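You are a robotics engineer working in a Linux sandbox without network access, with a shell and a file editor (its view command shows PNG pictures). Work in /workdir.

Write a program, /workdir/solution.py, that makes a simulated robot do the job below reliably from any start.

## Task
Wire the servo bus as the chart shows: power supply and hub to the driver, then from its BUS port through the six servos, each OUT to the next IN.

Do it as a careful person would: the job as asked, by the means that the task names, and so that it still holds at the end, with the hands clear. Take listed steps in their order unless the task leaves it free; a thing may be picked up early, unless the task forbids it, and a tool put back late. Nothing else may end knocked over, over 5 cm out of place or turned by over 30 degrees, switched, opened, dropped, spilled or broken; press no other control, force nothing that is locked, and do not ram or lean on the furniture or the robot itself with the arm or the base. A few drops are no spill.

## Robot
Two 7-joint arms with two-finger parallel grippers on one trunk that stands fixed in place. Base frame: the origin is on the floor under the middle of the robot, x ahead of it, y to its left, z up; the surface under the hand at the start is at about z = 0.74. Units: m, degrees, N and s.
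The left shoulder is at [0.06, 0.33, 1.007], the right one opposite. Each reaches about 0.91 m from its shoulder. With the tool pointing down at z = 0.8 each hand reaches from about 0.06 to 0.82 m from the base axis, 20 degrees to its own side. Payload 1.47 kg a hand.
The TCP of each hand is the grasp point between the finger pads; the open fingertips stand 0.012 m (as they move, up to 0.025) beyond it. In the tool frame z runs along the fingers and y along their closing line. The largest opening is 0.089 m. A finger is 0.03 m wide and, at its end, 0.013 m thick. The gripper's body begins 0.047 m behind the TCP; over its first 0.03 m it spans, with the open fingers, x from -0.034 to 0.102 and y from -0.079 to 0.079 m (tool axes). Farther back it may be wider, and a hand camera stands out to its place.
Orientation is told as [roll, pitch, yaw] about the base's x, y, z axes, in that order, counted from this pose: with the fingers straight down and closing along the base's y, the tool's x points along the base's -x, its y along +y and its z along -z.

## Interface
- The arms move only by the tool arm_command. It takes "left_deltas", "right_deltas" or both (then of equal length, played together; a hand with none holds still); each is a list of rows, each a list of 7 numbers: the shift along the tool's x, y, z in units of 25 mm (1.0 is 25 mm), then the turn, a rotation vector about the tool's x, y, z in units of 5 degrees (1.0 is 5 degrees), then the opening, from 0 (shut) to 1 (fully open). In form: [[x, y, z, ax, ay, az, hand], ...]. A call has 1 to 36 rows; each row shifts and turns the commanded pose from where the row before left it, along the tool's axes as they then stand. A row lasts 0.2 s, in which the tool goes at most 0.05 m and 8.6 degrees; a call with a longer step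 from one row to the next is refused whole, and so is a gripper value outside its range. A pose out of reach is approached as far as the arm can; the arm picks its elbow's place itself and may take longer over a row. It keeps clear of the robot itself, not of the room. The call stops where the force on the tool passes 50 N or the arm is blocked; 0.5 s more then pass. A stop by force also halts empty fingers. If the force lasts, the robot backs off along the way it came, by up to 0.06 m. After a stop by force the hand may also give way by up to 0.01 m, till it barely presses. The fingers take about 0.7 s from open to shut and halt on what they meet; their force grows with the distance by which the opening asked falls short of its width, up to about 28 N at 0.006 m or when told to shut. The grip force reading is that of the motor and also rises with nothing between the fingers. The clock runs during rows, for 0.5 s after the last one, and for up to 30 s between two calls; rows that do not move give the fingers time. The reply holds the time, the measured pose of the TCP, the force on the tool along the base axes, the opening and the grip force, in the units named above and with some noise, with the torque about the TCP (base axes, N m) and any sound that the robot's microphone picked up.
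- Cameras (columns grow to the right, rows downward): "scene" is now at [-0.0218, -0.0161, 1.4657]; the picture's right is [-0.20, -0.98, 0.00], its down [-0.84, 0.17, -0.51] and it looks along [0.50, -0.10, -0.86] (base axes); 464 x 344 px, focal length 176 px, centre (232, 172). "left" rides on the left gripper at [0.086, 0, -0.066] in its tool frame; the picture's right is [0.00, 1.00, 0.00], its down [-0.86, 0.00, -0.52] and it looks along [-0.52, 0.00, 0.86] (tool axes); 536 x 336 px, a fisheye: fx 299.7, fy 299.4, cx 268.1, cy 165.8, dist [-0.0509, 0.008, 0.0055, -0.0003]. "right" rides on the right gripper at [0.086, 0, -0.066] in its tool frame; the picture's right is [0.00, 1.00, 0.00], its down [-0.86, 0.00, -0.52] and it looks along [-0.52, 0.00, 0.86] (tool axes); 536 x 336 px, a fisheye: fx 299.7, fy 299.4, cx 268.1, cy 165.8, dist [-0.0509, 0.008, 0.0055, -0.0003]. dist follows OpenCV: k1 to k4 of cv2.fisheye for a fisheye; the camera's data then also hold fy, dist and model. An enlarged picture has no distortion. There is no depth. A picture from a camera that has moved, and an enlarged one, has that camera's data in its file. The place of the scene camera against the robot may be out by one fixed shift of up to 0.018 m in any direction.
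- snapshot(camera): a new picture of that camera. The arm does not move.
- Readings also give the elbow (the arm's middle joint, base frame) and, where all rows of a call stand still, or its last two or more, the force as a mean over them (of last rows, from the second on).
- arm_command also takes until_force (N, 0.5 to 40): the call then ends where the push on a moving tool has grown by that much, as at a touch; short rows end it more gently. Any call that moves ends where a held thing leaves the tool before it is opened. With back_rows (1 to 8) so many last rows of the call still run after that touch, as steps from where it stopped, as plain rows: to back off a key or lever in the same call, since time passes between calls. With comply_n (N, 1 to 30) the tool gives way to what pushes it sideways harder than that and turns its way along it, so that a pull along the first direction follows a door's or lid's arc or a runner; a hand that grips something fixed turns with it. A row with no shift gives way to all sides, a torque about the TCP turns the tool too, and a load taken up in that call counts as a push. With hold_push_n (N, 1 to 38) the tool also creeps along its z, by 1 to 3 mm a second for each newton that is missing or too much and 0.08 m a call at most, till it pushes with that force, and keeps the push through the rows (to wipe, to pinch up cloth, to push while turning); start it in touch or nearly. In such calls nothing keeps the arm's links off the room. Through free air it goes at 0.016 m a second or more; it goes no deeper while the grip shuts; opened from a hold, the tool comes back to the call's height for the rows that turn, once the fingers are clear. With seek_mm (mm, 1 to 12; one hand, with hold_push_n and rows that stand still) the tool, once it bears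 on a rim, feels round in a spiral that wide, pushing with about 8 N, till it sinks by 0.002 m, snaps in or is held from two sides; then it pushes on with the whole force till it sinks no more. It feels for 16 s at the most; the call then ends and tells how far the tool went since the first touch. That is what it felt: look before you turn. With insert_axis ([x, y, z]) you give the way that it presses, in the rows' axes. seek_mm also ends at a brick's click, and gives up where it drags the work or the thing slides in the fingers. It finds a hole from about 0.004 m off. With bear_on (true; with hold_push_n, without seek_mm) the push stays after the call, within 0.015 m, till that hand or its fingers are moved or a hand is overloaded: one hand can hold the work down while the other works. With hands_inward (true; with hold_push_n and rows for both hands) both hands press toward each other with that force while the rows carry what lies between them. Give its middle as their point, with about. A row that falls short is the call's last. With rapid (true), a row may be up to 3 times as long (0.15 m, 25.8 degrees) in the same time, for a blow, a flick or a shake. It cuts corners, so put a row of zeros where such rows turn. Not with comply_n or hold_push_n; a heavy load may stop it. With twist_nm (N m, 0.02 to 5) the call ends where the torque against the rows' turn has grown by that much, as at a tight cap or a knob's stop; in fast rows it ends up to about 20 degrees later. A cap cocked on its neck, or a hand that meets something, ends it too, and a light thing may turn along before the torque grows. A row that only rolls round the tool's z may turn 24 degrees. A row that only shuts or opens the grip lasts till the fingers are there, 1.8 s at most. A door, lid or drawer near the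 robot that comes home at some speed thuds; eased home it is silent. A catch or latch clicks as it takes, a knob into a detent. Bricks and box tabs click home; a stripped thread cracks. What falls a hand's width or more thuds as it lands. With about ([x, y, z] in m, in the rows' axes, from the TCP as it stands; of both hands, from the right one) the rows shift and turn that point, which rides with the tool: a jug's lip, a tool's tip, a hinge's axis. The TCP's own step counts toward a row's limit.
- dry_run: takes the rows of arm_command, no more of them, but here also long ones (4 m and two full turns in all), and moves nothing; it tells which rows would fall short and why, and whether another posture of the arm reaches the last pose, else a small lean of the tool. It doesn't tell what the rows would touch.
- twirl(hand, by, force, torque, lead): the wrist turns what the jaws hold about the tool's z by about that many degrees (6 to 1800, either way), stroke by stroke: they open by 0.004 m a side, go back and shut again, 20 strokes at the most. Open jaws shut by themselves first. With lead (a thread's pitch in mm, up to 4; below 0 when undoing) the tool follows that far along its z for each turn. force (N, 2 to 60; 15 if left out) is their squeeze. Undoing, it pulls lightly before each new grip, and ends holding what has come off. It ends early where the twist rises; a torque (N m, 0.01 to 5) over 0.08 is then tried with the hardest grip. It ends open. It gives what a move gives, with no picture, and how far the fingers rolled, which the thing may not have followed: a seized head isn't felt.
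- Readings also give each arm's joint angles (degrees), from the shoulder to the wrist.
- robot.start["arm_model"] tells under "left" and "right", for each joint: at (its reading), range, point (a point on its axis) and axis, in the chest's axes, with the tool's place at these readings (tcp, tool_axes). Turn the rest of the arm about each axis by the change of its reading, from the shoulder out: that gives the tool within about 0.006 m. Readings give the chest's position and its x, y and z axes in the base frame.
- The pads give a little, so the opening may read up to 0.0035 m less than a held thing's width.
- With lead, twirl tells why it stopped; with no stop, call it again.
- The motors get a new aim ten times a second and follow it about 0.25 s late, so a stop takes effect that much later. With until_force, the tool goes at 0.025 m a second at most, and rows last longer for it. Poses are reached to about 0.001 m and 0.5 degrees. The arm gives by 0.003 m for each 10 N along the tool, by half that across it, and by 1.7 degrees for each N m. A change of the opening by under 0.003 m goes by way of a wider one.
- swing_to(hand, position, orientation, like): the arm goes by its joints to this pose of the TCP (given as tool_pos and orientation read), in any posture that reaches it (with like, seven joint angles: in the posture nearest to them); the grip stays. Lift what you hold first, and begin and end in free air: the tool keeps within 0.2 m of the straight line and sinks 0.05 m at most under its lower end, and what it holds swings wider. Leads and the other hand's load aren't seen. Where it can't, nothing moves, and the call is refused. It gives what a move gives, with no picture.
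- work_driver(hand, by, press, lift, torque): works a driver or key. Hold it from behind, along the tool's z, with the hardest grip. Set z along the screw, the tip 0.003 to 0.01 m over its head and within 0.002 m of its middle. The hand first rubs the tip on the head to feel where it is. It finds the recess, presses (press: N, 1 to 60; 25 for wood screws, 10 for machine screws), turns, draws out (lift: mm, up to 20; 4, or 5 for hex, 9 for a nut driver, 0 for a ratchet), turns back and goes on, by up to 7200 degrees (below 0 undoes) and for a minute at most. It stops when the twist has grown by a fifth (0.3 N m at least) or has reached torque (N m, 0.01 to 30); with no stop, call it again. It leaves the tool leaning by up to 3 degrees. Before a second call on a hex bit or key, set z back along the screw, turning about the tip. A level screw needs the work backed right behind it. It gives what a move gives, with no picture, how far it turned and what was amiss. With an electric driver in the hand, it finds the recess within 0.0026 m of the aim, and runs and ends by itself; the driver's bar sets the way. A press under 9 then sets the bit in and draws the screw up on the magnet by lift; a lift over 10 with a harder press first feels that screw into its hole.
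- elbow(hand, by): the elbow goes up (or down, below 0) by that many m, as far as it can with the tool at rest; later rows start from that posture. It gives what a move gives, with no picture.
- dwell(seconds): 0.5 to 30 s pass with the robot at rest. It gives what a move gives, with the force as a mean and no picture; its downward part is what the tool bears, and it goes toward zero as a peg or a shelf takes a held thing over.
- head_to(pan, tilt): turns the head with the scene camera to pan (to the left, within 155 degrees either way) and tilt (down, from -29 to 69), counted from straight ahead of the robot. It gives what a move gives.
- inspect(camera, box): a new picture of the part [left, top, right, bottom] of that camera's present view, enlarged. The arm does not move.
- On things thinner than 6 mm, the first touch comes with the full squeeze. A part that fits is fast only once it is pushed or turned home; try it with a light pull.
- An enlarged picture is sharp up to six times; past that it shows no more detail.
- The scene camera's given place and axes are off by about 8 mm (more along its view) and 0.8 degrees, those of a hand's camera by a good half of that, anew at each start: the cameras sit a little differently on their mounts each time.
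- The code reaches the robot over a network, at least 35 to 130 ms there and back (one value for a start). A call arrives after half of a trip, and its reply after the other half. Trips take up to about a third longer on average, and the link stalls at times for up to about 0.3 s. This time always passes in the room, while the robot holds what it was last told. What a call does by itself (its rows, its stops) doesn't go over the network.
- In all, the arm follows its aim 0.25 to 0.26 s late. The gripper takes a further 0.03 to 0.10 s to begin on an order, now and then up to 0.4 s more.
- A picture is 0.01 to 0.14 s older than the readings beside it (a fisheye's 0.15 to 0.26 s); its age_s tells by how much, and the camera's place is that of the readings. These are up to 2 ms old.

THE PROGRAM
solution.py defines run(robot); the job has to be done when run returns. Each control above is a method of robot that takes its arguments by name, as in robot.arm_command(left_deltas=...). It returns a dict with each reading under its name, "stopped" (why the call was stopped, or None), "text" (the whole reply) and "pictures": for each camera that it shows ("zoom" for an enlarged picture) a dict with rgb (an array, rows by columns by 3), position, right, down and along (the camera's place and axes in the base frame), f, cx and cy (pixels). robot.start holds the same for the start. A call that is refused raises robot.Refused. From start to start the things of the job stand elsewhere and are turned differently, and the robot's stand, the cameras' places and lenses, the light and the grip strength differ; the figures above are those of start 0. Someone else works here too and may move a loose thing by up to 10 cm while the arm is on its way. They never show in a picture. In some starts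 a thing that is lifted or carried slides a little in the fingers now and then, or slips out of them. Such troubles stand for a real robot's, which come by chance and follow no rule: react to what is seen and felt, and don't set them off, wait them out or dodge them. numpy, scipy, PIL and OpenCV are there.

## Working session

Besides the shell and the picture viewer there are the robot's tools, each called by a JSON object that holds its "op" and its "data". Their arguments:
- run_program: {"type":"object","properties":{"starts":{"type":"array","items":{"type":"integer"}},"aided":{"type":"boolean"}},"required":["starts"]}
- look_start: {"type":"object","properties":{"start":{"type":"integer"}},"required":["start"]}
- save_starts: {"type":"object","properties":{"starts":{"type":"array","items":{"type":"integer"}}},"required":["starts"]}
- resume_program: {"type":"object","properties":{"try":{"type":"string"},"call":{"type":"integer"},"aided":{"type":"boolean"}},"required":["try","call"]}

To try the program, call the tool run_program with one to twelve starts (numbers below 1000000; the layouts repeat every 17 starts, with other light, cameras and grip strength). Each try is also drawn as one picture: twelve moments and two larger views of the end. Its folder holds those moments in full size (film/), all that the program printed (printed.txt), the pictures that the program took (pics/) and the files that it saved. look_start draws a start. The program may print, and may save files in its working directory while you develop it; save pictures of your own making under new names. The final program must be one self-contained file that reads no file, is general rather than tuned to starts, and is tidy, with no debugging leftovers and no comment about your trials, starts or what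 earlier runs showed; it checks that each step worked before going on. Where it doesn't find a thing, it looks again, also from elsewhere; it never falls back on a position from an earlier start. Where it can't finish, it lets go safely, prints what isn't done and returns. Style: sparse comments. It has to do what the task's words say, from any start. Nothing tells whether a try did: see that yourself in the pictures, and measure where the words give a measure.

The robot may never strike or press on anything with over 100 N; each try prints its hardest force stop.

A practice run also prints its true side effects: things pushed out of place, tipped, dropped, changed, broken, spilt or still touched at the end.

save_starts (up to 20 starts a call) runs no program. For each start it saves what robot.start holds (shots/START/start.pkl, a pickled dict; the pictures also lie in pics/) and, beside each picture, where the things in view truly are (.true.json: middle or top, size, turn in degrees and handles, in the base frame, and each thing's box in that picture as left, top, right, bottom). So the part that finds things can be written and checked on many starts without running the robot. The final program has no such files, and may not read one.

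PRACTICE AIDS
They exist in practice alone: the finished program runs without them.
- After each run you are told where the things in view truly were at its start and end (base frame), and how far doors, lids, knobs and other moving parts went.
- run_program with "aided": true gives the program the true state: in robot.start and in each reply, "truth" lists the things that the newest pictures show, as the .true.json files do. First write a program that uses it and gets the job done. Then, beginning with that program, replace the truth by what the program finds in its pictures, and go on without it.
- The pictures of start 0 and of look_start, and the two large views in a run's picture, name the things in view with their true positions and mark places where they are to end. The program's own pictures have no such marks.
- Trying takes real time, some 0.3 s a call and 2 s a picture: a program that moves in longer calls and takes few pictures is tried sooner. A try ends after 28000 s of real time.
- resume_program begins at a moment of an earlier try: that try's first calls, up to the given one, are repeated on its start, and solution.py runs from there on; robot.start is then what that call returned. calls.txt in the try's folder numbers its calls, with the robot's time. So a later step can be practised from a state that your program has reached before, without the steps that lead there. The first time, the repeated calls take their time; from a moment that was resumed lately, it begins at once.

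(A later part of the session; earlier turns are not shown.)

```bash
cd /workdir && cat src/c_vision.py
```

```text
def ramp(x, low, high):
    return np.clip((x - low) / (high - low), 0, 1).astype(np.float32)


def ring(x, width, height, radius):
    corners = [(1, 1), (-1, 1), (-1, -1), (1, -1)]
    return [[x, sy * (width / 2 - radius) + radius * np.cos(a), sz * (height / 2 - radius) + radius * np.sin(a)]
            for k, (sy, sz) in enumerate(corners) for a in np.radians(90 * k + np.array([0, 30, 60, 90]))]


def disc(x, radius):
    return ring(x, 2 * radius, 2 * radius, radius)


def plug_parts(kind):
    """Nose, body, strain relief and cable stub as convex point sets: x along the plug, from the body's middle."""
    (w, h, r), (length, *nose) = BODIES[kind], NOSES[kind]
    half, edge = BODY_LENGTH / 2, 0.5 * r
    body = [ring(s * (half - edge), w, h, r) + ring(s * half, w - 2 * edge, h - 2 * edge, r - edge) for s in (-1, 1)]
    return [np.array(ring(half, *nose) + ring(half + length, *nose)), np.vstack(body),
            np.array(disc(-half, 0.0041) + disc(-TAIL, 0.0026)), np.array(disc(-TAIL, 0.0018) + disc(-TAIL - 0.005, 0.0018))]


PARTS = {kind: plug_parts(kind) for kind in BODIES}


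class Plug:
    def __init__(self, kind, p, R, score=0.0, port=None):
        self.kind, self.p, self.R, self.score, self.port = kind, np.array(p, float), R, score, port
        self.mate, self.path, self.reverse, self.doubt, self.side = None, None, None, 0.0, 1

    @property
    def yaw(self):
        return float(np.degrees(np.arctan2(self.R[1, 0], self.R[0, 0])))

    @property
    def tilt(self):
        return float(-np.degrees(np.arcsin(self.R[2, 0])))

    @property
    def tip(self):
        return self.point(BODY_LENGTH / 2 + NOSES[self.kind][0])

    def point(self, ahead):
        return self.p + ahead * self.R[:, 0]

    def lies_as(self, other, within=0.005):
        return np.linalg.norm(self.p - other.p) < within and abs(wrap(self.yaw - other.yaw)) < 12

    def outline(self, picture, spacing=0.0007):
        """Visible edge points in the plug's frame, their outward normals in the picture, and which lie on the silhouette."""
        parts, hulls, found = PARTS[self.kind], [], []
        for k, part in enumerate(parts):
            uv = picture.project(self.p + part @ self.R.T).astype(np.float32)
            order = cv2.convexHull(uv, returnPoints=False)[:, 0]
            hulls.append(uv[order])
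            loop = np.r_[order, order[0]]
            edges = np.diff(uv[loop], axis=0)
            along = np.r_[0, np.cumsum(np.linalg.norm(edges, axis=1))]
            at = np.arange(0, along[-1], spacing * picture.f / np.linalg.norm(self.p - picture.position))
            points = np.stack([np.interp(at, along, c) for c in part[loop].T], -1)
            normals = unit(edges[np.searchsorted(along, at, side="right") - 1, ::-1] * [1, -1])
            found += [(k, point, normal) for point, normal in zip(points, normals) if point[0] > -TAIL - 0.004 and (k or not self.port)]
        eye, keep = (picture.position - self.p) @ self.R[:, 0], []
        for (k, point, normal), (u, v) in zip(found, picture.project(self.p + np.array([f[1] for f in found]) @ self.R.T)):
            within = [j for j, hull in enumerate(hulls) if j != k and cv2.pointPolygonTest(hull, (float(u), float(v)), False) >= 0]
            if not any((eye < parts[min(j, k)][:, 0].min()) == (j > k) for j in within):
                keep.append((point, normal, not within and k < 3))
        return tuple(map(np.array, zip(*keep)))


def refine(picture, plug, spread, flanks=1.0):
    """Fits the plug's outline to the picture's edges.
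    `spread`: likely errors along the line of sight, sideways and across both (m); of roll, tilt and yaw (deg)."""
    sight = unit(plug.p - picture.position)
    side = unit(plug.R[:, 1] - sight * (sight @ plug.R[:, 1]))
    frame = np.c_[sight, side, np.cross(sight, side)]
    prior = np.r_[spread[:3], np.radians(spread[3:])]
    scale = picture.f / np.linalg.norm(plug.p - picture.position)
    colours = log_colours(picture.rgb)
    top = plug.p + np.array([[[x, y, 0.006] for x in np.linspace(-0.008, 0.008, 9)] for y in (-0.003, 0, 0.003)]) @ plug.R.T
    off = colours - np.median(picture.sample(top, colours)[0], axis=(0, 1))
    light = off.mean(2, keepdims=True)
    alike = np.exp(-(light[..., 0] / 0.7) ** 2 - ((off - light) ** 2).sum(2) / (0.45 if plug.kind == "usb" else 0.2) ** 2)
    layers = np.dstack([colours, alike]).astype(np.float32)
    reach = np.r_[prior[:3], prior[3:] * [0.007, 0.012, 0.015]]
    random = np.random.default_rng(0)
    tries = np.vstack([np.zeros(6), 1.2 * random.standard_normal((5000, 6))])

    def posed(v):
        return plug.p + (v[..., :3] * prior[:3]) @ frame.T, plug.R @ turn(v[..., 3:] * prior[3:])

    for blur, survivors in ((6e-4, 200), (5e-4, 150), (4e-4, 100), (3e-4, 60), (2.5e-4, 30), (2e-4, 15), (2e-4, 8), (2e-4, 8)):
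        image = cv2.GaussianBlur(layers, (0, 0), max(0.7, 0.7 * blur * scale))
        points, normals, outer = Plug(plug.kind, *posed(tries[0]), port=plug.port).outline(picture)
        weights = np.where(abs(points[:, 1]) > BODIES[plug.kind][0] / 2 - 0.0004, flanks, 1.0)
        p, R = posed(tries)
        pixels = picture.project(p[:, None] + points @ R.transpose(0, 2, 1)).astype(np.float32)
        step = (max(1.0, blur * scale) * normals).astype(np.float32)
        jump = np.subtract(*(cv2.remap(image, pixels + s, None, cv2.INTER_LINEAR, borderMode=cv2.BORDER_REPLICATE) for s in (-step, step)))
        edge = np.linalg.norm(jump[..., :3], axis=-1)
        fits = (edge / (edge + 0.12) + 0.3 * outer * jump[..., 3]) @ weights / weights.sum()
        order = np.argsort(0.006 * (tries ** 2).sum(1) - fits)[:survivors]
        best = tries[order]
        noise = np.minimum(0.7 * blur / reach, 0.5) * random.standard_normal((1500, 6)) * random.uniform(0.2, 1.5, (1500, 1))
        tries = np.vstack([best, best[random.integers(0, survivors, 1500)] + noise])
    return Plug(plug.kind, *posed(best[0]), float(fits[order[0]]), plug.port)


def covered(picture, plug):
    """The share of the plug's top that something else hides."""
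    width, height, _ = BODIES[plug.kind]
    x, y = np.mgrid[-0.017:0.0091:0.0005, -1:1.01:0.1]
    body = x > -0.0095
    top = np.stack([x, y * np.where(body, width / 2 - 0.0018, 0.0012), np.where(x > -0.011, height / 2, 0.003)], -1)
    colours = picture.sample(plug.p + top @ plug.R.T, log_colours(cv2.GaussianBlur(picture.rgb, (0, 0), 1.0)))[0]
    r, g, b = np.moveaxis(colours - np.median(colours[body], axis=0), -1, 0)
    other = {"power": abs(r - b) > 0.7, "usb": (r - b > 0.9) | (r - b > 0.2) & (b < -0.6), "servo": (abs(r - b) > 0.6) | (g < -1.2)}
    return float(other[plug.kind].mean())


def plug_in_port(picture, seat):
    """The plug that sits in a port, even askew or partly out; None if there is none."""
    best = None
    for yaw, out in ((0, 0), (0, 0.004), (14, 0.002), (-14, 0.002), (28, 0.004), (-28, 0.004)):
        R = euler(0, 0, yaw)
        guess = Plug(seat.kind, seat.point(0.014) - (0.014 + out) * R[:, 0], R, port=seat.port)
        plug = refine(picture, guess, [0.001, 0.0008 + 0.3 * out, 0.002, 3, 5, 6])
        best = plug if best is None or plug.score > best.score else best
        if best.score > 0.7:
            break
    return best if best.score > 0.52 else None


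def colour_maps(colours):
    """How much each pixel looks like each kind's plug and cable, from its log colour against the table's."""
    r, g, b = np.moveaxis(colours, -1, 0)
    blue, red = ramp(b - r, 0.6, 1.1), ramp(r - g, 0.12, 0.38)
    white = ramp(b - r, 0.06, 0.24) * ramp(g, -0.4, -0.15) * (1 - blue)
    black = ramp(-g, 0.35, 0.7) * ramp(b - r, -0.15, 0.1) * (1 - blue) * (1 - red)
    return {"servo": (white, red), "usb": (blue, ramp(b - r, 0.45, 0.85)), "power": (black, np.minimum(1.4 * black, 1))}


class Board:
    """A picture laid flat on the table in front of the rail."""

    def __init__(self, picture, rail, low, high, res, hidden=()):
        self.picture, self.table, self.z, self.res = picture, rail.table, rail.table + 0.006, res
        self.low = np.array(low[:2], float)
        x, y = np.mgrid[low[0]:high[0]:res, low[1]:high[1]:res]
        self.grid = np.stack([x, y, np.full_like(x, self.z)], -1)
        cover = np.zeros(picture.rgb.shape[:2], np.uint8)
        for points in hidden:
            cv2.fillConvexPoly(cover, cv2.convexHull(picture.project(points).astype(np.int32)), 255)
        self.rgb, seen = picture.sample(self.grid)
        self.seen = seen & (picture.sample(self.grid, cover)[0] == 0)
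        colours = log_colours(self.rgb)
        table = self.seen & (x < rail.origin[0] - 0.005)
        warm = table & (colours[..., 0] - colours[..., 2] > 0.15)
        colours -= np.median(colours[warm if warm.sum() > 50 else table | ~table.any()], axis=0)
        wood = (table & (np.ptp(colours, axis=2) < 0.12) & (colours[..., 1] > -0.7)).astype(np.float32)
        shade, share = (cv2.blur(m, (int(0.03 / res),) * 2) for m in (colours[..., 1] * wood, wood))
        self.maps = colour_maps(colours - (shade / (share + 0.02))[..., None])
        self.on_table = self.seen & (x < rail.origin[0] + 0.003)
        self.clutter = np.max([m for pair in self.maps.values() for m in pair], axis=0) * self.seen

    def cells(self, xy):
        return (np.asarray(xy)[..., :2] - self.low) / self.res

    def read(self, image, xy, outside=0.0):
        cells = np.moveaxis(self.cells(xy), -1, 0)
        return map_coordinates(image, cells, order=1, cval=outside, prefilter=False)

    def area(self, image, plug, along, across):
        """The marked area (mm^2) in two strips, one to each side of the plug's axis."""
        x, y = np.mgrid[along[0]:along[1]:0.001, across[0] + 0.00025:across[1]:0.0005]
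        spots = np.stack([np.r_[x, x], np.r_[y, -y], 0 * np.r_[x, x]], -1) @ euler(0, 0, plug.yaw).T + plug.p
        return float(self.read(image, spots).sum() * 0.5)

    def beside(self, plug, gap=0.005):
        """How much lies where the fingers would come down."""
        half = BODIES[plug.kind][0] / 2
        return self.area(self.clutter, plug, (-0.023, 0.009), (half + 0.002, half + gap + 0.009))

    def outside(self, outlines):
        """Each cell's distance from these outlines, negative within them."""
        mask = np.ones(self.seen.shape, np.uint8)
        for outline in outlines:
            cv2.fillConvexPoly(mask, cv2.convexHull(self.cells(outline)[:, ::-1].astype(np.int32)), 0)
        return np.subtract(*(cv2.distanceTransform(m, cv2.DIST_L2, 5).clip(0, 999) for m in (mask, 1 - mask))) * self.res

    def flatten(self, points):
        rays = points - self.picture.position
        return points + rays * (self.z - points[..., 2:]) / rays[..., 2:]

    def stencils(self, plug, size):
        """Weights for the plug's shape and for the stub of cable behind it."""
        def draw(points):
            cells = (self.flatten(plug.p + points @ plug.R.T) - plug.p)[:, 1::-1] / self.res + size
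            image = np.zeros((2 * size + 1,) * 2, np.uint8)
            return cv2.fillConvexPoly(image, cv2.convexHull((cells * 16).astype(np.int32)), 1, shift=4)

        def grown(image, by):
            return cv2.dilate(image, cv2.getStructuringElement(cv2.MORPH_ELLIPSE, (2 * round(by / self.res) + 1,) * 2))

        nose, body, cone = map(draw, PARTS[plug.kind][:3])
        stub = draw(np.array(disc(-TAIL - 0.001, 0.001) + disc(-TAIL - 0.011, 0.001)))
        inside = (body | cone | nose if plug.kind == "servo" else body | cone).astype(np.float32)
        border = (grown(body | cone | nose, 0.003) > (body | cone | nose | grown(stub, 0.002))).astype(np.float32)
        return inside / inside.sum() - border / border.sum(), stub.astype(np.float32) / int(stub.sum())

    def match(self, kind, near, span, yaws):
        """The best flat-lying plug within `span` of a place."""
        size, span = int(0.036 / self.res), int(span / self.res)
        middle = np.round(self.cells(near))
        patches = [cv2.getRectSubPix(m * self.seen, (2 * (size + span) + 1,) * 2, (float(middle[1]), float(middle[0])))
                   for m in self.maps[kind]]
        centre, best = np.r_[self.low + middle * self.res, self.table + BODIES[kind][1] / 2], None
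        for yaw in yaws:
            plug = Plug(kind, centre, euler(0, 0, yaw))
            shape, stub = (cv2.matchTemplate(p, s, cv2.TM_CCORR) for p, s in zip(patches, self.stencils(plug, size)))
            scores = 0.8 * shape + 0.2 * stub
            cell = np.unravel_index(scores.argmax(), scores.shape)
            if best is None or scores[cell] > best.score:
                best = Plug(kind, centre + np.r_[np.array(cell) - span, 0] * self.res, plug.R, float(scores[cell]))
        return best

    def plugs(self, kind, seated=()):
        blobs = cv2.GaussianBlur(self.maps[kind][0] * self.on_table, (0, 0), 0.004 / self.res)
        blobs -= cv2.GaussianBlur(self.maps[kind][0] * self.on_table, (0, 0), 0.02 / self.res)
        tops = (blobs > 0.3) & (blobs >= cv2.dilate(blobs, np.ones((int(0.012 / self.res),) * 2))) & self.on_table
        found = []
        for cell in sorted(map(tuple, np.argwhere(tops)), key=lambda c: -blobs[c])[:40]:
            plug = self.match(kind, self.grid[cell], 0.009, range(0, 360, 12))
            found.append(self.match(kind, plug.p, 0.003, plug.yaw + np.arange(-8, 9, 2)))
        taken, plugs = [self.flatten(s.point(-0.004)) for s in seated], []
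        for plug in sorted(found, key=lambda f: -f.score):
            if plug.score > 0.5 and all(np.linalg.norm((plug.p - t)[:2]) > 0.0125 for t in taken):
                reverse = self.match(kind, plug.p, 0.004, plug.yaw + np.arange(172, 189, 4))
                plug.reverse = reverse if reverse.score > plug.score - 0.09 else None
                plugs.append(plug)
                taken.append(plug.p)
        return plugs

    def trace(self, plugs, start):
        """Follows the cable from one plug; gives cost and path for each plug that it can end in."""
        ds, bends = 0.004, np.radians([-36, -25, -16, -9, -4, 0, 4, 9, 16, 25, 36])
        cable = self.maps[start.kind][1]
        miss = np.where(self.seen, np.minimum(1 - 1.2 * cv2.GaussianBlur(cable, (0, 0), 0.0007 / self.res), 1 - 0.6 * self.clutter).clip(0), 0.4)
        tails = np.array([self.flatten(p.point(-TAIL))[:2] for p in plugs])
        heads = unit(np.array([self.flatten(p.point(0))[:2] for p in plugs]) - tails)
        me = plugs.index(start)
        paths, cost, bend = tails[me][None, None], np.zeros(1), np.zeros(1)
        angle, ends = np.array([np.arctan2(-heads[me, 1], -heads[me, 0])]), {}
        for step in range(int((CABLES[start.kind] + 0.06) / ds)):
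            angles = angle[:, None] + bends
            strides = ds * np.stack([np.cos(angles), np.sin(angles)], -1)
            places = paths[:, None, -1] + strides
            costs = (cost[:, None] + self.read(miss, places, 0.4) + 0.5 * self.read(miss, places - strides / 2, 0.4)
                     + (bends / 0.7) ** 2 + ((bends - bend[:, None]) / 0.5) ** 2).ravel()
            order = np.argsort(costs)
            keys = np.c_[places.reshape(-1, 2) / 0.0012, angles.ravel() / 0.12].round().astype(np.int64) @ [1 << 40, 1 << 20, 1]
            order = order[np.sort(np.unique(keys[order], return_index=True)[1])][:500]
            parent = order // len(bends)
            paths = np.concatenate([paths[parent], places.reshape(-1, 1, 2)[order]], 1)
            cost, angle, bend = costs[order], angles.ravel()[order], bends[order % len(bends)]
            gaps = np.linalg.norm(paths[:, None, -1] - tails, axis=-1)
            askew = 1 - np.stack([np.cos(angle), np.sin(angle)], -1) @ heads.T
            length = (step + 1) * ds
            if step == 25:
                start.path = paths[0]
            totals = cost[:, None] + (gaps / 0.003) ** 2 + 8 * askew + ((length - CABLES[start.kind]) / 0.014) ** 2
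            for k in np.flatnonzero(gaps.min(0) < 0.007):
                i = totals[:, k].argmin()
                if k != me and totals[i, k] < ends.get(plugs[k], (np.inf,))[0]:
                    ends[plugs[k]] = (float(totals[i, k]), paths[i])
        return ends

    def pair(self, plugs, earlier=()):
        """Sets each plug's mate, path and side, and as doubt how nearly another pairing fits as well.
        Pairs that lie as they did among the `earlier` plugs are favoured."""
        readings = {p: [p] + [p.reverse] * bool(p.reverse) for p in plugs}
        every = [r for p in plugs for r in readings[p]]
        ends, alone = {r: self.trace(every, r) for r in every}, 15.0

        @functools.lru_cache(None)
        def link(first, second):
            options = [(np.inf,)]
            for a, b in itertools.product(readings[first], readings[second]):
                known = max([1 - e.doubt for e in earlier if e.mate and e.lies_as(a) and e.mate.lies_as(b)], default=0)
                extra = 30 * (first.score - a.score + second.score - b.score) - 8 * known
                options += [(ends[x][y][0] + extra, a, b, ends[x][y][1][::way]) for x, y, way in ((a, b, 1), (b, a, -1)) if y in ends[x]]
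            return min(options, key=lambda o: o[0])

        @functools.lru_cache(None)
        def pairings(rest):
            if not rest:
                return [(0.0, ())]
            a, options = rest[0], [(alone + c, pairs) for c, pairs in pairings(rest[1:])]
            for b in rest[1:]:
                if link(a, b)[0] < 2 * alone:
                    options += [(link(a, b)[0] + c, pairs + ((a, b),)) for c, pairs in pairings(tuple(p for p in rest[1:] if p is not b))]
            return sorted(options, key=lambda o: o[0])[:30]

        options = pairings(tuple(plugs))
        for a, b in options[0][1]:
            margin = min([c for c, pairs in options if (a, b) not in pairs], default=np.inf) - options[0][0]
            cost, read_a, read_b, path = link(a, b)
            a.p, a.R, b.p, b.R = read_a.p, read_a.R, read_b.p, read_b.R
            steps = np.diff(path, axis=0)
            headings = np.degrees(np.unwrap(np.arctan2(steps[:, 1], steps[:, 0])))
            a.side = 1 if headings[-1] - headings[0] + a.yaw - b.yaw > 0 else -1
            a.mate, a.path, b.mate, b.path, b.side = b, path, a, path[::-1], -a.side
            a.doubt = b.doubt = float(np.exp(-margin / 2))
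            note("pair", a.port or a.p[:2] * 1000, a.yaw, b.port or b.p[:2] * 1000, b.yaw, "cost", cost, "len", len(path) * 4 - 4, "margin", margin)  #dbg
```

```bash
cd /workdir && cat src/d_layout.py
```

```text
LOOP_DEPTHS = {"power": 0.145, "usb": 0.165, "servo": 0.125}


def relu(x):
    return np.maximum(x, 0)


def kind_of(link):
    return PORTS[link[0]][0]


class Bench:
    """What is known of the wiring so far."""

    def __init__(self, rail):
        self.rail, self.seated, self.tested, self.loops, self.tried = rail, set(), set(), {}, []

    def wired(self):
        return [link for link in LINKS if self.seated.issuperset(link)]

    def in_port(self, name):
        return Plug(PORTS[name][0], self.rail.port(name) - AHEAD * BODY_LENGTH / 2, np.eye(3), 1.0, name)

    def home(self, plug):
        """Whether a plug seen in its port sits straight and fully in."""
        gap = (self.in_port(plug.port).p - plug.p)[0]
        return abs(plug.yaw) < 5 and gap < (0.0035 if plug.port in self.tested else 0.002)

    def middle(self, link):
        return float(np.mean([self.rail.port(n)[1] for n in link]))

    def loop(self, link):
        """The outline of the link's lead: as seen, or else as it is likely to hang."""
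        a, b = (self.rail.port(n)[:2] for n in link)
        if link in self.loops and link in self.wired():
            return np.vstack([a, b, self.loops[link]])
        t = np.linspace(0.01, np.pi - 0.01, 20)[:, None]
        return np.vstack([a, b, (a + b) / 2 + (a - b) / 2 * np.cos(t) - [1, 0] * (0.03 + (LOOP_DEPTHS[kind_of(link)] - 0.03) * np.sin(t) ** 0.7)])

    def overhang(self, plug, names, length=0.036):
        """The distance from the fingers round this plug to what stands `length` out of these ports."""
        if not names:
            return np.inf
        points = np.array([self.rail.port(n) - d * AHEAD for n in names for d in np.linspace(0, length, 12)])
        x, y, _ = ((points - plug.p) @ euler(0, 0, plug.yaw)).T
        return float(np.hypot(relu(abs(x + 0.007) - 0.015), relu(abs(y) - 0.033)).min() - 0.007)

    def blocked(self, plug):
        return self.overhang(plug, self.seated) < 0.001

    def tries(self, plug):
        return sum(plug.kind == t.kind and plug.lies_as(t, 0.008) for t in self.tried)


class Survey:
    """What one overview shows, and which move is best on it."""

    def __init__(self, bench, board, links, earlier):
        self.bench, self.board, self.face = bench, board, bench.rail.origin[0]
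        self.fixed = {n: bench.in_port(n) for link in links for n in link if n in bench.seated}
        self.loose = []
        for kind in BODIES:
            missing = sum(n not in bench.seated for link in LINKS for n in link if kind_of(link) == kind)
            plugs = board.plugs(kind, [bench.in_port(n) for n in bench.seated])[:missing] if missing else []
            ends = [p for p in self.fixed.values() if p.kind == kind] + plugs
            board.pair(ends, earlier)
            if kind != "servo" and len(ends) == 2 and not ends[0].mate and min(p.score for p in ends) > 0.56:
                for a, b in (ends, ends[::-1]):
                    a.mate, a.side = b, 1 if a.p[1] > b.p[1] else -1
            self.loose += [p for p in plugs if p.mate or p.score > 0.62]
        for link in links:
            if self.joined(link) and len(self.fixed[link[0]].path) > 30:
                bench.loops[link] = self.raised(self.fixed[link[0]])
        self.wired = board.outside([bench.loop(link) for link in bench.wired()])
        spots = board.grid[::12, ::12, :2].reshape(-1, 2)
        depth, along = self.face - spots[:, 0], spots[:, 1] - bench.rail.origin[1]
        self.spots = spots[(depth > 0.04) & (depth < 0.21) & (along < 0.3) & (along > -0.66)]
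        debug_board(self)  #dbg

    def joined(self, link):
        return all(n in self.fixed for n in link) and self.fixed[link[0]].mate is self.fixed[link[1]]

    def raised(self, plug):
        """A wired lead's path, allowing for how high it hangs."""
        eye, sag = self.board.picture.position, 0.008 if plug.kind == "servo" else 0.028
        rise = PORT_HEIGHT - 0.006 - sag * np.sin(np.linspace(0, np.pi, len(plug.path)))[:, None] ** 2
        return plug.path + (eye[:2] - plug.path) * rise / (eye[2] - self.board.z)

    def margin(self, plug, field):
        return float(self.board.read(field, np.array([plug.point(x) for x in (-0.022, -0.008, 0.006, 0.018)]), 1.0).min())

    def trapped(self, plug):
        """Whether the plug cannot be lifted without taking a plugged-in cable along."""
        if self.bench.blocked(plug) or self.margin(plug, self.wired) < 0.008:
            return True
        hanging = [self.raised(p)[:len(p.path) - 15] for p in self.fixed.values() if p.mate and not p.mate.port]
        return any(np.linalg.norm(path - plug.point(x)[:2], axis=1).min() < 0.011 for path in hanging for x in (-0.018, -0.005, 0.008))

    def landings(self, plug, board):
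        """Where along the plug the fingers may come down: beside it, or else where least lies in their way."""
        places = {d: Plug(plug.kind, plug.point(d), plug.R) for d in (-0.012, -0.022, -0.032, 0.014, 0.026)}
        free = [d for d, place in places.items() if not self.trapped(place)]
        return [0.0] + sorted(free, key=lambda d: board.beside(places[d], 0.0035) + 1000 * abs(d))[:3]

    def intruders(self, link, lead=()):
        zone = self.board.outside([self.bench.loop(link)])
        return [p for p in self.loose if p not in lead and (self.margin(p, zone) < 0.02 or self.bench.overhang(p, link, 0.045) < 0.002)]

    def awkward(self, plug):
        return (0.04 * self.trapped(plug) + 0.02 * self.bench.tries(plug) + 0.0001 * min(self.board.beside(plug), 150)
                + 0.1 * min(covered(self.board.picture, plug), 0.2))

    def lead_for(self, link):
        """The loose plugs that are to go into this link's ports, the left one first."""
        bench = self.bench
        for name in link:
            if name in bench.seated:
                mate = self.fixed[name].mate
                return (mate,) if mate and not mate.port else None
        inside, options = self.intruders(link), []
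        for plug in self.loose:
            if plug.kind == kind_of(link) and plug.mate and not plug.mate.port and plug.side > 0:
                lead = (plug, plug.mate)
                way = np.mean([np.linalg.norm(p.p - bench.in_port(n).p) for p, n in zip(lead, link)])
                left = (plug.p[1] + plug.mate.p[1]) / 2 - bench.middle(link)
                cost = 0.2 * way - 0.25 * min(left, 0.05) + 0.1 * plug.doubt + sum(self.awkward(p) - 0.03 * (p in inside) for p in lead)
                options.append((cost, lead))
        return min(options, key=lambda o: o[0])[1] if options else None

    def first_plug(self, lead, link):
        """The plug and port to begin with, such that the other plug stays free; None if the lead lies badly for both."""
        options = []
        for (plug, name), mate in zip(zip(lead, link), lead[::-1]):
            port = self.bench.in_port(name).p
            apart = np.linalg.norm((mate.p - port)[:2])
            place = port + (mate.p - port) * min(1, (0.62 * CABLES[plug.kind] + 0.02) / apart)
            place[0] += 0.15 * relu(min(port[0] - plug.p[0], port[0] - place[0]))
            after = Plug(plug.kind, place, mate.R)
            if (abs(plug.p[1] - port[1]) < 0.25 and plug.side * (port[1] - place[1]) > 0.02 and self.bench.overhang(after, [name]) > 0.002
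                    and self.margin(after, self.wired) > (0.02 if plug.side > 0 else 0.055)):
                crowd = relu(0.05 - self.board.read(self.room(plug), place[None] - [0, 0.02 * plug.side, 0], 1.0)[0])
                options.append((self.awkward(plug) + 0.5 * crowd + 0.005 * (plug.side < 0), plug, name))
        return min(options, key=lambda o: o[0])[1:] if options else None

    def room(self, plug):
        """Each cell's distance from everything but this plug's lead."""
        board = self.board
        clutter = (((board.clutter > 0.4) | ~board.seen) & (board.grid[..., 0] > self.face - 0.275)).astype(np.uint8)
        for p in filter(None, (plug, plug.mate)):
            for line, width in ((board.flatten(np.array([p.point(-TAIL), p.tip])), 20), (p.path, 9)):
                cv2.polylines(clutter, [board.cells(line)[:, ::-1].astype(np.int32)], False, 0, width)
        return cv2.distanceTransform(1 - clutter, cv2.DIST_L2, 3) * board.res

    def spot_costs(self, plug, links):
        """What it costs to lay the plug at each spot, which should be clear of these links' loops."""
        read, spots, room = self.board.read, self.spots, self.room(plug)
        zone = self.board.outside([self.bench.loop(link) for link in links])
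        travel = np.linalg.norm(spots - plug.p[:2], axis=1)
        way = plug.p[:2] + np.linspace(0.1, 1, 40)[:, None, None] * (spots - plug.p[:2])
        behind = spots - np.linspace(0.03, 0.11, 12)[:, None, None] * [1, 0]
        clear = np.minimum(read(zone, spots + [0.018, 0], 1.0), read(zone, spots - [0.02, 0], 1.0))
        return (0.003 + 0.04 * travel + relu(0.03 - read(room, spots - [0.005, 0])) + 0.02 * (read(room, behind) < 0.006).mean(0)
                + 0.4 * travel * (read(room, way) < 0.005).mean(0) + 5 * relu(np.where(spots[:, 0] > self.face - 0.08, 0.05, 0.03) - clear))

    def lying_at(self, plug, spot):
        return Plug(plug.kind, np.r_[spot, self.bench.rail.table + BODIES[plug.kind][1] / 2], np.eye(3))

    def free_spot(self, plug):
        costs = self.spot_costs(plug, self.bench.wired()) + (self.spots[:, 0] > self.face - 0.075)
        if plug.mate:
            apart = self.spots - plug.mate.p[:2]
            costs += relu(np.linalg.norm(apart, axis=1) - 0.65 * CABLES[plug.kind]) + relu(0.045 - plug.side * apart[:, 1])
        return self.lying_at(plug, self.spots[costs.argmin()])

    def staging_spot(self, plug, link):
        """Where the lead's right plug should lie while its left one is plugged in."""
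        x, y = self.spots.T
        way = np.linalg.norm(self.spots - plug.p[:2], axis=1)
        costs = (self.spot_costs(plug, self.bench.wired()) + 0.3 * abs(y - self.bench.rail.port(link[1])[1] + 0.015) + (x > self.face - 0.08)
                 + 0.5 * (way > 0.12) * relu(x - self.face + 0.165) + relu(way - 0.45) + relu(y - plug.mate.p[1] + 0.045))
        return self.lying_at(plug, self.spots[costs.argmin()])

    def clearing_move(self, plug, link, inside):
        """The cost of laying this plug's lead clear of the link's loop, and the plug and spot to begin with."""
        bench = self.bench
        later = [other for other in LINKS[LINKS.index(link) + 1:] if kind_of(other) == plug.kind] or [link]
        links = bench.wired() + LINKS[:max(LINKS.index(later[0]), LINKS.index(link) + 1)]
        lead = sorted([plug] + [plug.mate] * bool(plug.mate and not plug.mate.port), key=lambda p: -p.side)
        places, costs = [], []
        for p in lead:
            goal = bench.middle(later[0]) - 0.025 + 0.024 * p.side
            places.append(np.vstack([p.p[:2], self.spots]))
            costs.append(np.r_[1.0 * (p in inside), self.spot_costs(p, links)] + 0.03 * abs(places[-1][:, 1] - goal))
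        if len(lead) == 1:
            k = 1 + costs[0][1:].argmin()
            return costs[0][k] + 0.03 + self.awkward(plug), plug, self.lying_at(plug, places[0][k])
        apart = places[0][:, None] - places[1]
        total = (costs[0][:, None] + costs[1] + 5 * relu(0.042 - apart[..., 1]) + 0.05 * relu(apart[..., 1] - 0.06) + 0.03 * abs(apart[..., 0])
                 + 5 * relu(np.linalg.norm(apart, axis=2) - 0.55 * CABLES[plug.kind]))
        total[0, 0] = np.inf
        i, j = np.unravel_index(total.argmin(), total.shape)
        moves = [(min(apart[a, b, 1], 0.05) - self.awkward(lead[n]), lead[n], places[n][k]) for n, k, a, b in ((0, i, i, 0), (1, j, 0, j)) if k]
        _, first, spot = max(moves, key=lambda m: m[0])
        return total[i, j] + self.awkward(first), first, self.lying_at(first, spot)

    def towing_moves(self, plug):
        """Pieces of the plug's cable that can be pinched, the best first, each with the pull that frees the plug."""
        board, bench, path, options = self.board, self.bench, plug.path, []
        lengths = np.linalg.norm(self.spots - plug.p[:2], axis=1)
        costs = self.spot_costs(plug, bench.wired()) + (lengths < 0.04) + (self.spots[:, 0] > self.face - 0.075)
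        for i in range(3, min(len(path) - 3, 36)):
            away = unit(path[i + 3] - path[i - 3])
            if away @ plug.R[:2, 0] > 0.4:
                break
            R = euler(0, 0, (np.degrees(np.arctan2(away[1], away[0])) + 90) % 180 - 90)
            piece = Plug(plug.kind, np.r_[path[i], board.z] + 0.007 * R[:, 0], R)
            pulls = self.spots - plug.p[:2]
            total = costs + (0.01 + 0.002 * i) * (1 - unit(pulls) @ away) + relu(self.face - 0.28 - path[i, 0] - pulls[:, 0])
            if plug.mate and plug.mate.port:
                free = CABLES[plug.kind] - 0.004 * i - 0.05
                total += 3 * relu(np.linalg.norm(path[i] + pulls - plug.mate.point(-TAIL - 0.03)[:2], axis=1) - free)
            crowd = board.area(board.clutter, piece, (-0.024, 0.010), (0.0045, 0.018))
            cost = 0.0002 * crowd + 0.0005 * i + 0.00005 * abs(piece.yaw) + 0.03 * bench.tries(piece) + 3 * relu(0.02 - self.margin(piece, self.wired))
            if not bench.blocked(piece):
                options.append((cost + total.min(), piece, pulls[total.argmin()]))
        return [o[1:] for o in sorted(options, key=lambda o: o[0])]
```

```bash
cd /workdir && sed -n 1,320p src/e_job.py
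```

```text
HOVER = 0.10
STAND_OFF = 0.010
LOW_CARRY = 0.024
HIGH_CARRY = PORT_HEIGHT + 0.02


def grasp_pose(plug, pitch, tips):
    """The tool's pose round a plug, with the pads just behind the body's front and their lowest corner at height `tips`."""
    s, c = np.sin(np.radians(-pitch)), np.cos(np.radians(pitch))
    heading = euler(0, 0, plug.yaw)
    p = plug.p + heading[:, 0] * (0.008 - FINGER_REACH * s - 0.015 * c)
    p[2] = tips + FINGER_REACH * c + 0.015 * abs(s)
    return p, tool_axes(0, pitch, plug.yaw)


class Hold:
    """How a plug sits in the tool frame."""

    def __init__(self, plug, pose):
        self.kind, self.p, self.R = plug.kind, pose[1].T @ (plug.p - pose[0]), pose[1].T @ plug.R

    def plug(self, pose):
        return Plug(self.kind, pose[0] + pose[1] @ self.p, pose[1] @ self.R)

    def pose(self, tip, yaw=0.0):
        """The tool's pose that puts the level plug's tip there."""
        pitch = np.clip(-Plug(self.kind, self.p, DOWN @ self.R).tilt, -30, 3)
        R = tool_axes(0, pitch, yaw)
        return tip - self.plug((np.zeros(3), R)).tip, R


class Job:
    def __init__(self, robot):
        self.rig, self.rail, self.bench, self.active = Rig(robot), None, None, None
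        self.view, self.earlier, self.sounds_known = None, [], 0

    # Moving about

    def rest(self, hand, wound=1):
        return np.array([0.36, 0.40 * SIDE[hand], 1.10]), tool_axes(yaw=10 * wound * SIDE[hand])

    def wound(self, hand):
        return 1 if self.rig.state[hand + "_joint angles"][6] < 0 else -1

    def route(self, hand, p, R):
        """Up, across and down."""
        (here, axes), level = self.rig.aim[hand], self.rail.table + HOVER
        stops = [(np.r_[here[:2], level], axes)] if here[2] < level - 0.002 else []
        return stops + ([(np.r_[p[:2], level], R)] if p[2] < level - 0.002 else []) + [(p, R)]

    def park(self, hand):
        joint = self.rig.state[hand + "_joint angles"][6]
        yaw = self.rig.state[hand + "_orientation"][2]
        wound = self.wound(hand) if abs(joint) > 90 or abs(yaw) < 30 else np.sign(yaw * SIDE[hand])
        self.rig.follow({hand: self.route(hand, *self.rest(hand, wound))})
        if self.active == hand:
            self.active = None

    def use(self, hand):
        if self.active not in (None, hand):
            self.park(self.active)
        self.active = hand

    def rewind(self, hand, wound):
        self.park(hand)
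        self.active = hand
        p, _ = self.rest(hand)
        try:
            self.rig.call("swing_to", hand=hand, position=p.tolist(), orientation=[0, 0, 10 * wound * SIDE[hand]], like=POSTURES[wound])
        except self.rig.robot.Refused:
            return
        self.rig.aim[hand] = self.rig.pose(hand)
        note("rewound", hand, wound, self.rig.state[hand + "_joint angles"])  #dbg

    def ready(self, hand, stops, rewind):
        """Whether the hand can go through these poses, if need be from another posture."""
        self.use(hand)
        outward = [SIDE[hand] * np.degrees(np.arctan2(-R[1, 0], -R[0, 0])) for _, R in stops]
        if self.wound(hand) < 0 and min(outward) > -30:
            self.rewind(hand, 1)
        for wound in (None, *(((-1,) if min(outward) < -50 else (1,) if max(outward) > 40 else (1, -1)) * rewind)):
            if wound:
                self.rewind(hand, wound)
            if self.rig.reaches(hand, self.route(hand, *stops[0]) + stops[1:]):
                return True
        return False

    def go(self, hand, p, R, **options):
        return self.rig.follow({hand: self.route(hand, p, R)}, **options)

    def hands_for(self, y):
        first = self.active if self.active and SIDE[self.active] * y > -0.04 else "left" if y > 0 else "right"
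        return sorted(HANDS, key=lambda h: h != first)

    # Finding the rail

    def find_rail(self):
        rig = self.rig
        rig.width = dict.fromkeys(HANDS, FULL_OPEN)
        rig.follow({h: [self.rest(h, self.wound(h))] for h in HANDS})
        for head in (None, (0, 50), (25, 50), (-25, 50), (0, 35), (0, 65)):
            if head:
                rig.call("head_to", pan=head[0], tilt=head[1])
            guess = find_driver(rig.snapshot("scene"))
            if guess is not None:
                self.rail = Rail(rig, guess)
                self.bench = Bench(self.rail)
                if self.calibrate("left", "driver USB", 95):
                    break
                self.park("left")
        else:
            raise Trouble("the driver was not found")
        self.feel_table("left")
        name = min((n for n in PORTS if n.startswith("servo")), key=lambda n: abs(self.rail.port(n)[1] + 0.2))
        if not (self.calibrate("right", name, 60) or self.calibrate("right", name, 80)):
            raise Trouble("the servos' ports were not found")

    def calibrate(self, hand, name, half):
        """Looks at one device's ports from several sides."""
        rig, rail, seen = self.rig, self.rail, 0
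        views = [(-20, 0, -0.08, 0.10, 0.028), (-35, 25, -0.07, 0.08, 0.018), (-30, -20, -0.07, 0.08, 0.012),
                 (-3, -15, -0.055, 0.09, 0.012), (-8, 30, -0.06, 0.09, 0.008), (-20, 0, -0.055, 0.04, 0.005)]
        for pitch, yaw, x, z, span in views:
            names = rail.group(name)
            target = np.mean([rail.port(n) for n in names], 0)
            poses = [(target - R @ [x, 0, z], R) for R in (tool_axes(0, pitch, k * yaw * SIDE[hand]) for k in (1, 0.5, 0, -0.6))]
            self.use(hand)
            pose = next((pose for pose in poses if rig.reaches(hand, [pose])), None)
            if pose is None and not seen and self.ready(hand, poses[:1], True):
                pose = poses[0]
            if pose and rig.move(hand, *pose, settle=5):
                seen += rail.observe(hand, rig.zoom(hand, target, half), names, span if seen else 0.028)
        return seen >= 4

    def feel_table(self, hand):
        rig, rail = self.rig, self.rail
        board = self.overview(rail.port("hub USB")[1], hand)
        room = cv2.distanceTransform(((board.clutter < 0.5) & board.on_table).astype(np.uint8), cv2.DIST_L2, 3) * board.res
        score = np.minimum(room, 0.05) - 0.1 * np.linalg.norm((board.grid - rail.port("hub USB") + 0.12 * AHEAD)[..., :2], axis=-1)
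        score[board.grid[..., 0] > rail.origin[0] - 0.07] = -1
        spot = board.grid[np.unravel_index(score.argmax(), score.shape)]
        rig.width[hand] = 0.015
        above = (np.r_[spot[:2], rail.table + FINGER_REACH + 0.012], tool_axes())
        if self.ready(hand, [above], True) and self.go(hand, *above, settle=4):
            if not rig.shift(hand, -0.02 * UP, step=0.001, until_force=3):
                level = rig.pose(hand)[0][2] - FINGER_REACH + 0.0001 * max(rig.force(hand)[2], 0)
                note("table", level, rail.table)  #dbg
                if abs(level - rail.table) < 0.0035:
                    rail.felt = level
                    rail.fit()

    # Looking at the leads

    def overview(self, y, hand=None, back=0.0):
        rig, rail = self.rig, self.rail
        for hand in [hand] if hand else self.hands_for(y):
            rig.width[hand] = FULL_OPEN
            for pitch, aside in ((16, 0), (12, 0), (8, 0.02), (4, 0.04), (0, 0.07), (-4, 0.1)):
                R = tool_axes(0, pitch, 0)
                eye = np.array([rail.origin[0] - 0.215 - back - 0.004 * (16 - pitch), y + aside * SIDE[hand], rail.table + 0.355])
                p = eye - R @ rig.lens[hand][1]
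                if rig.stretch(hand, p, R) < FULL_STRETCH:
                    break
            if self.ready(hand, [(p, R)], True) and self.go(hand, p, R, settle=3):
                face = rail.origin[0]
                return Board(rig.snapshot(hand), rail, [face - 0.36, y - 0.27], [face + 0.03, y + 0.27], 0.001, rig.fingers(hand))
        raise Trouble("no hand gets a view of the leads")

    def survey(self, link, y=None, back=0.0):
        """Looks at the leads before this link's ports, or elsewhere along the rail; traces the link before it too."""
        links = LINKS[max(LINKS.index(link) - 1, 0):LINKS.index(link) + 2]
        view = Survey(self.bench, self.overview(self.bench.middle(link) if y is None else y, back=back), links, self.earlier)
        self.earlier = view.loose
        return view

    # Handling a plug

    def carry_route(self, start, hold, goal, height):
        level = self.rail.table + height
        p, R = hold.pose(goal.tip, goal.yaw)
        return [(start[0] + UP * (level - hold.plug(start).p[2]), start[1]), (p + UP * (level - goal.tip[2]), R), (p, R)]

    def before_port(self, name):
        plug = self.bench.in_port(name)
        return Plug(plug.kind, plug.p - (NOSES[plug.kind][0] + STAND_OFF) * AHEAD, plug.R, port=name)

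    def plan(self, plug, goal):
        """A hand and a pitch with which the plug can be taken and brought to the goal."""
        rig, rail, options = self.rig, self.rail, []
        for hand in self.hands_for((plug.p[1] + 2 * goal.p[1]) / 3):
            for pitch in (0, -4, -8, -12, -16):
                p, R = grasp_pose(plug, pitch, plug.p[2] - 0.003)
                hold = Hold(plug, (p, R))
                stops = [(np.r_[p[:2], rail.table + HOVER], R), (p, R), *self.carry_route((p, R), hold, goal, HIGH_CARRY)]
                if goal.port:
                    stops.append(hold.pose(rail.port(goal.port) + 0.012 * AHEAD))
                if max(rig.stretch(hand, *s) for s in stops) < FULL_STRETCH and min(rail.clearance(*s, 0.022) for s in stops[:3]) > 0.0005:
                    options.append((hand, pitch, stops))
                    break
        options.sort(key=lambda o: o[1] < -8)
        for rewind in (False, True):
            for hand, pitch, stops in options:
                if self.ready(hand, stops, rewind):
                    return hand, pitch
        return None

    def close_look(self, hand, plug):
        rig = self.rig
        picture = rig.zoom(hand, plug.p, 75)
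        board = Board(picture, self.rail, plug.p - 0.055, plug.p + 0.055, 0.0004, rig.fingers(hand))
        found = board.match(plug.kind, plug.p, 0.01, plug.yaw + np.arange(-16, 17, 4))
        fitted = refine(picture, found, [0.0015, 0.001, 0.0015, 6, 6, 3])
        note("close", found.p * 1000, found.yaw, found.score, "fit", (fitted.p - found.p) * 1000, np.degrees(rotvec_of(found.R.T @ fitted.R)), fitted.score, "covered", covered(picture, fitted), "beside", board.beside(fitted))  #dbg
        debug_fit(picture, fitted)  #dbg
        return (fitted, board) if found.score > 0.5 else (None, board)

    def come_down(self, hand, p, R, slack, landings=(0.0,)):
        """Lowers the fingers to a pose. If they meet something, they land further back or ahead and shove it away."""
        rig, table = self.rig, self.rail.table
        rig.follow({hand: [(np.r_[p[:2], table + HOVER - 0.01], R), (np.r_[p[:2], table + 0.075], R)]}, settle=0)
        for offset in landings:
            q = p - offset * unit(R[:, 0] * [1, 1, 0])
            if offset:
                note("LAND", offset)  #dbg
                if self.rail.clearance(q, R, rig.width[hand]) < 0.002:
                    continue
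                above = rig.aim[hand][0] + 0.01 * UP
                rig.follow({hand: [(above, R), (np.r_[q[:2], above[2]], R)]}, step=0.005, settle=0, until_force=4)
            rig.move(hand, q, R, step=0.005, until_force=3.5)
            if np.linalg.norm(rig.pose(hand)[0][:2] - q[:2]) < 0.005 and rig.pose(hand)[0][2] - q[2] < slack:
                if rig.state["stopped"]:
                    rig.shift(hand, 0.001 * UP)
                return not offset or rig.move(hand, np.r_[p[:2], rig.aim[hand][0][2]], R, step=0.004, until_force=4)
        return False

    def clasp(self, hand, plug):
        """Shuts the fingers on the plug. Returns how it sits in the hand."""
        rig = self.rig
        rig.grip(hand, 0.0)
        if not self.holding(hand, plug.kind):
            rig.grip(hand, min(rig.opening(hand) + 0.006, 0.03))
            return None
        p, R = rig.pose(hand)
        level = Plug(plug.kind, plug.p - R[:, 1] * (R[:, 1] @ (plug.p - p)), euler(0, plug.tilt, rig.state[hand + "_orientation"][2]))
        return Hold(level, (p, R))

    def take(self, hand, view, plug, pitch):
        """Looks at a loose plug from close by and grips it, with no other cable between the fingers."""
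        rig, rail = self.rig, self.rail
        rig.width[hand] = 0.026
        p, R = grasp_pose(plug, pitch, rail.table)
        if not self.go(hand, np.r_[p[:2], rail.table + HOVER], R, settle=3):
            return None
        plug, board = self.close_look(hand, plug)
        if plug is None or self.bench.blocked(plug) or (covered(board.picture, plug) > 0.03 and self.bench.tries(plug) < 2):
            return None
        plug.R = plug.R @ euler(0, -2.5, 0)
        gap = next((g for g in (0.005, 0.0035, 0.0025) if board.beside(plug, g) < 8), None)
        rig.width[hand], tips = BODIES[plug.kind][0] + 2 * (gap or 0.0035), 0.003 if gap else 0.0048
        p, R = grasp_pose(plug, pitch + (max(plug.tilt, -12) if plug.tilt < -6 else 0), rail.table + tips)
        hold = self.come_down(hand, p, R, 0.0075 - tips, view.landings(plug, board)) and self.clasp(hand, plug)
        if hold and gap != 0.005:
            rig.shift(hand, 0.016 * UP, step=0.005, until_force=4)
            hold, good, _ = self.check_hold(hand, hold)
            if not good:
                self.set_down(hand)
                return None
        return hold

    def holding(self, hand, kind):
        return -0.0025 < self.rig.opening(hand) - BODIES[kind][0] < 0.0015

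    def carry(self, hand, hold, goal, height=HIGH_CARRY):
        """Brings the plug to the goal, or until its cable catches on something."""
        rig = self.rig
        *across, last = self.carry_route(rig.aim[hand], hold, goal, height)
        if not rig.follow({hand: across}, step=0.005, settle=0, until_force=4):
            return False
        return rig.move(hand, *last, step=0.005, settle=3, until_force=4) or not goal.port

    def check_hold(self, hand, hold):
        """How the plug really sits in the hand, and whether it is held alone."""
        rig = self.rig
        expected = hold.plug(rig.pose(hand))
        picture = rig.zoom(hand, expected.point(0.005), 55)
        plug = refine(picture, expected, [0.001, 0.001, 0.003, 0.5, 7, 0.5], flanks=0.0)
        note("hold", hold.p * 1000, "->", Hold(plug, rig.pose(hand)).p * 1000, "tilt", expected.tilt, plug.tilt, plug.score, "covered", covered(picture, plug))  #dbg
        debug_fit(picture, plug)  #dbg
        good = self.holding(hand, hold.kind) and plug.score > 0.55 and covered(picture, plug) < 0.08
        return Hold(plug, rig.pose(hand)), good, picture

    def depth(self, hand, hold, port):
        """How far the plug still is from the bottom of the port."""
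        return NOSES[hold.kind][0] - (hold.plug(self.rig.pose(hand)).tip - port)[0]

    def push_home(self, hand, hold, port, seek):
        """Pushes the plug into the port. Returns whether it snapped."""
        rig, since = self.rig, len(self.rig.sounds)
        rig.shift(hand, (self.depth(hand, hold, port) + 0.012) * AHEAD, step=0.002, until_force=15)
        note("pushed", (hold.plug(rig.pose(hand)).tip - port) * 1000, "of", NOSES[hold.kind][0] * 1000)  #dbg
        if not rig.heard("snap", since) and (seek or self.depth(hand, hold, port) < 0.004):
            rig.call("arm_command", **{hand + "_deltas": [[0.0] * 7] * 3}, hold_push_n=16, seek_mm=4,
                     insert_axis=(rig.pose(hand)[1].T @ AHEAD).tolist())
            rig.aim[hand] = rig.pose(hand)
            note("sought", (hold.plug(rig.pose(hand)).tip - port) * 1000, rig.state["stopped"])  #dbg
        return rig.heard("snap", since)

    def stands_pull(self, hand, hold, port):
        rig, since = self.rig, len(self.rig.sounds)
        if self.depth(hand, hold, port) > 0.0015:
            return False
        rig.move(hand, rig.pose(hand)[0] - 0.006 * AHEAD, step=0.0005, until_force=5)
        note("pulled", self.depth(hand, hold, port) * 1000, rig.state["stopped"])  #dbg
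        return bool(rig.state["stopped"]) and self.depth(hand, hold, port) < 0.0015 and not rig.heard("pop", since)

    def back_out(self, hand, hold, port):
        way = NOSES[hold.kind][0] - self.depth(hand, hold, port) + STAND_OFF
        self.rig.shift(hand, -way * AHEAD, step=0.003, settle=3, until_force=25)
```

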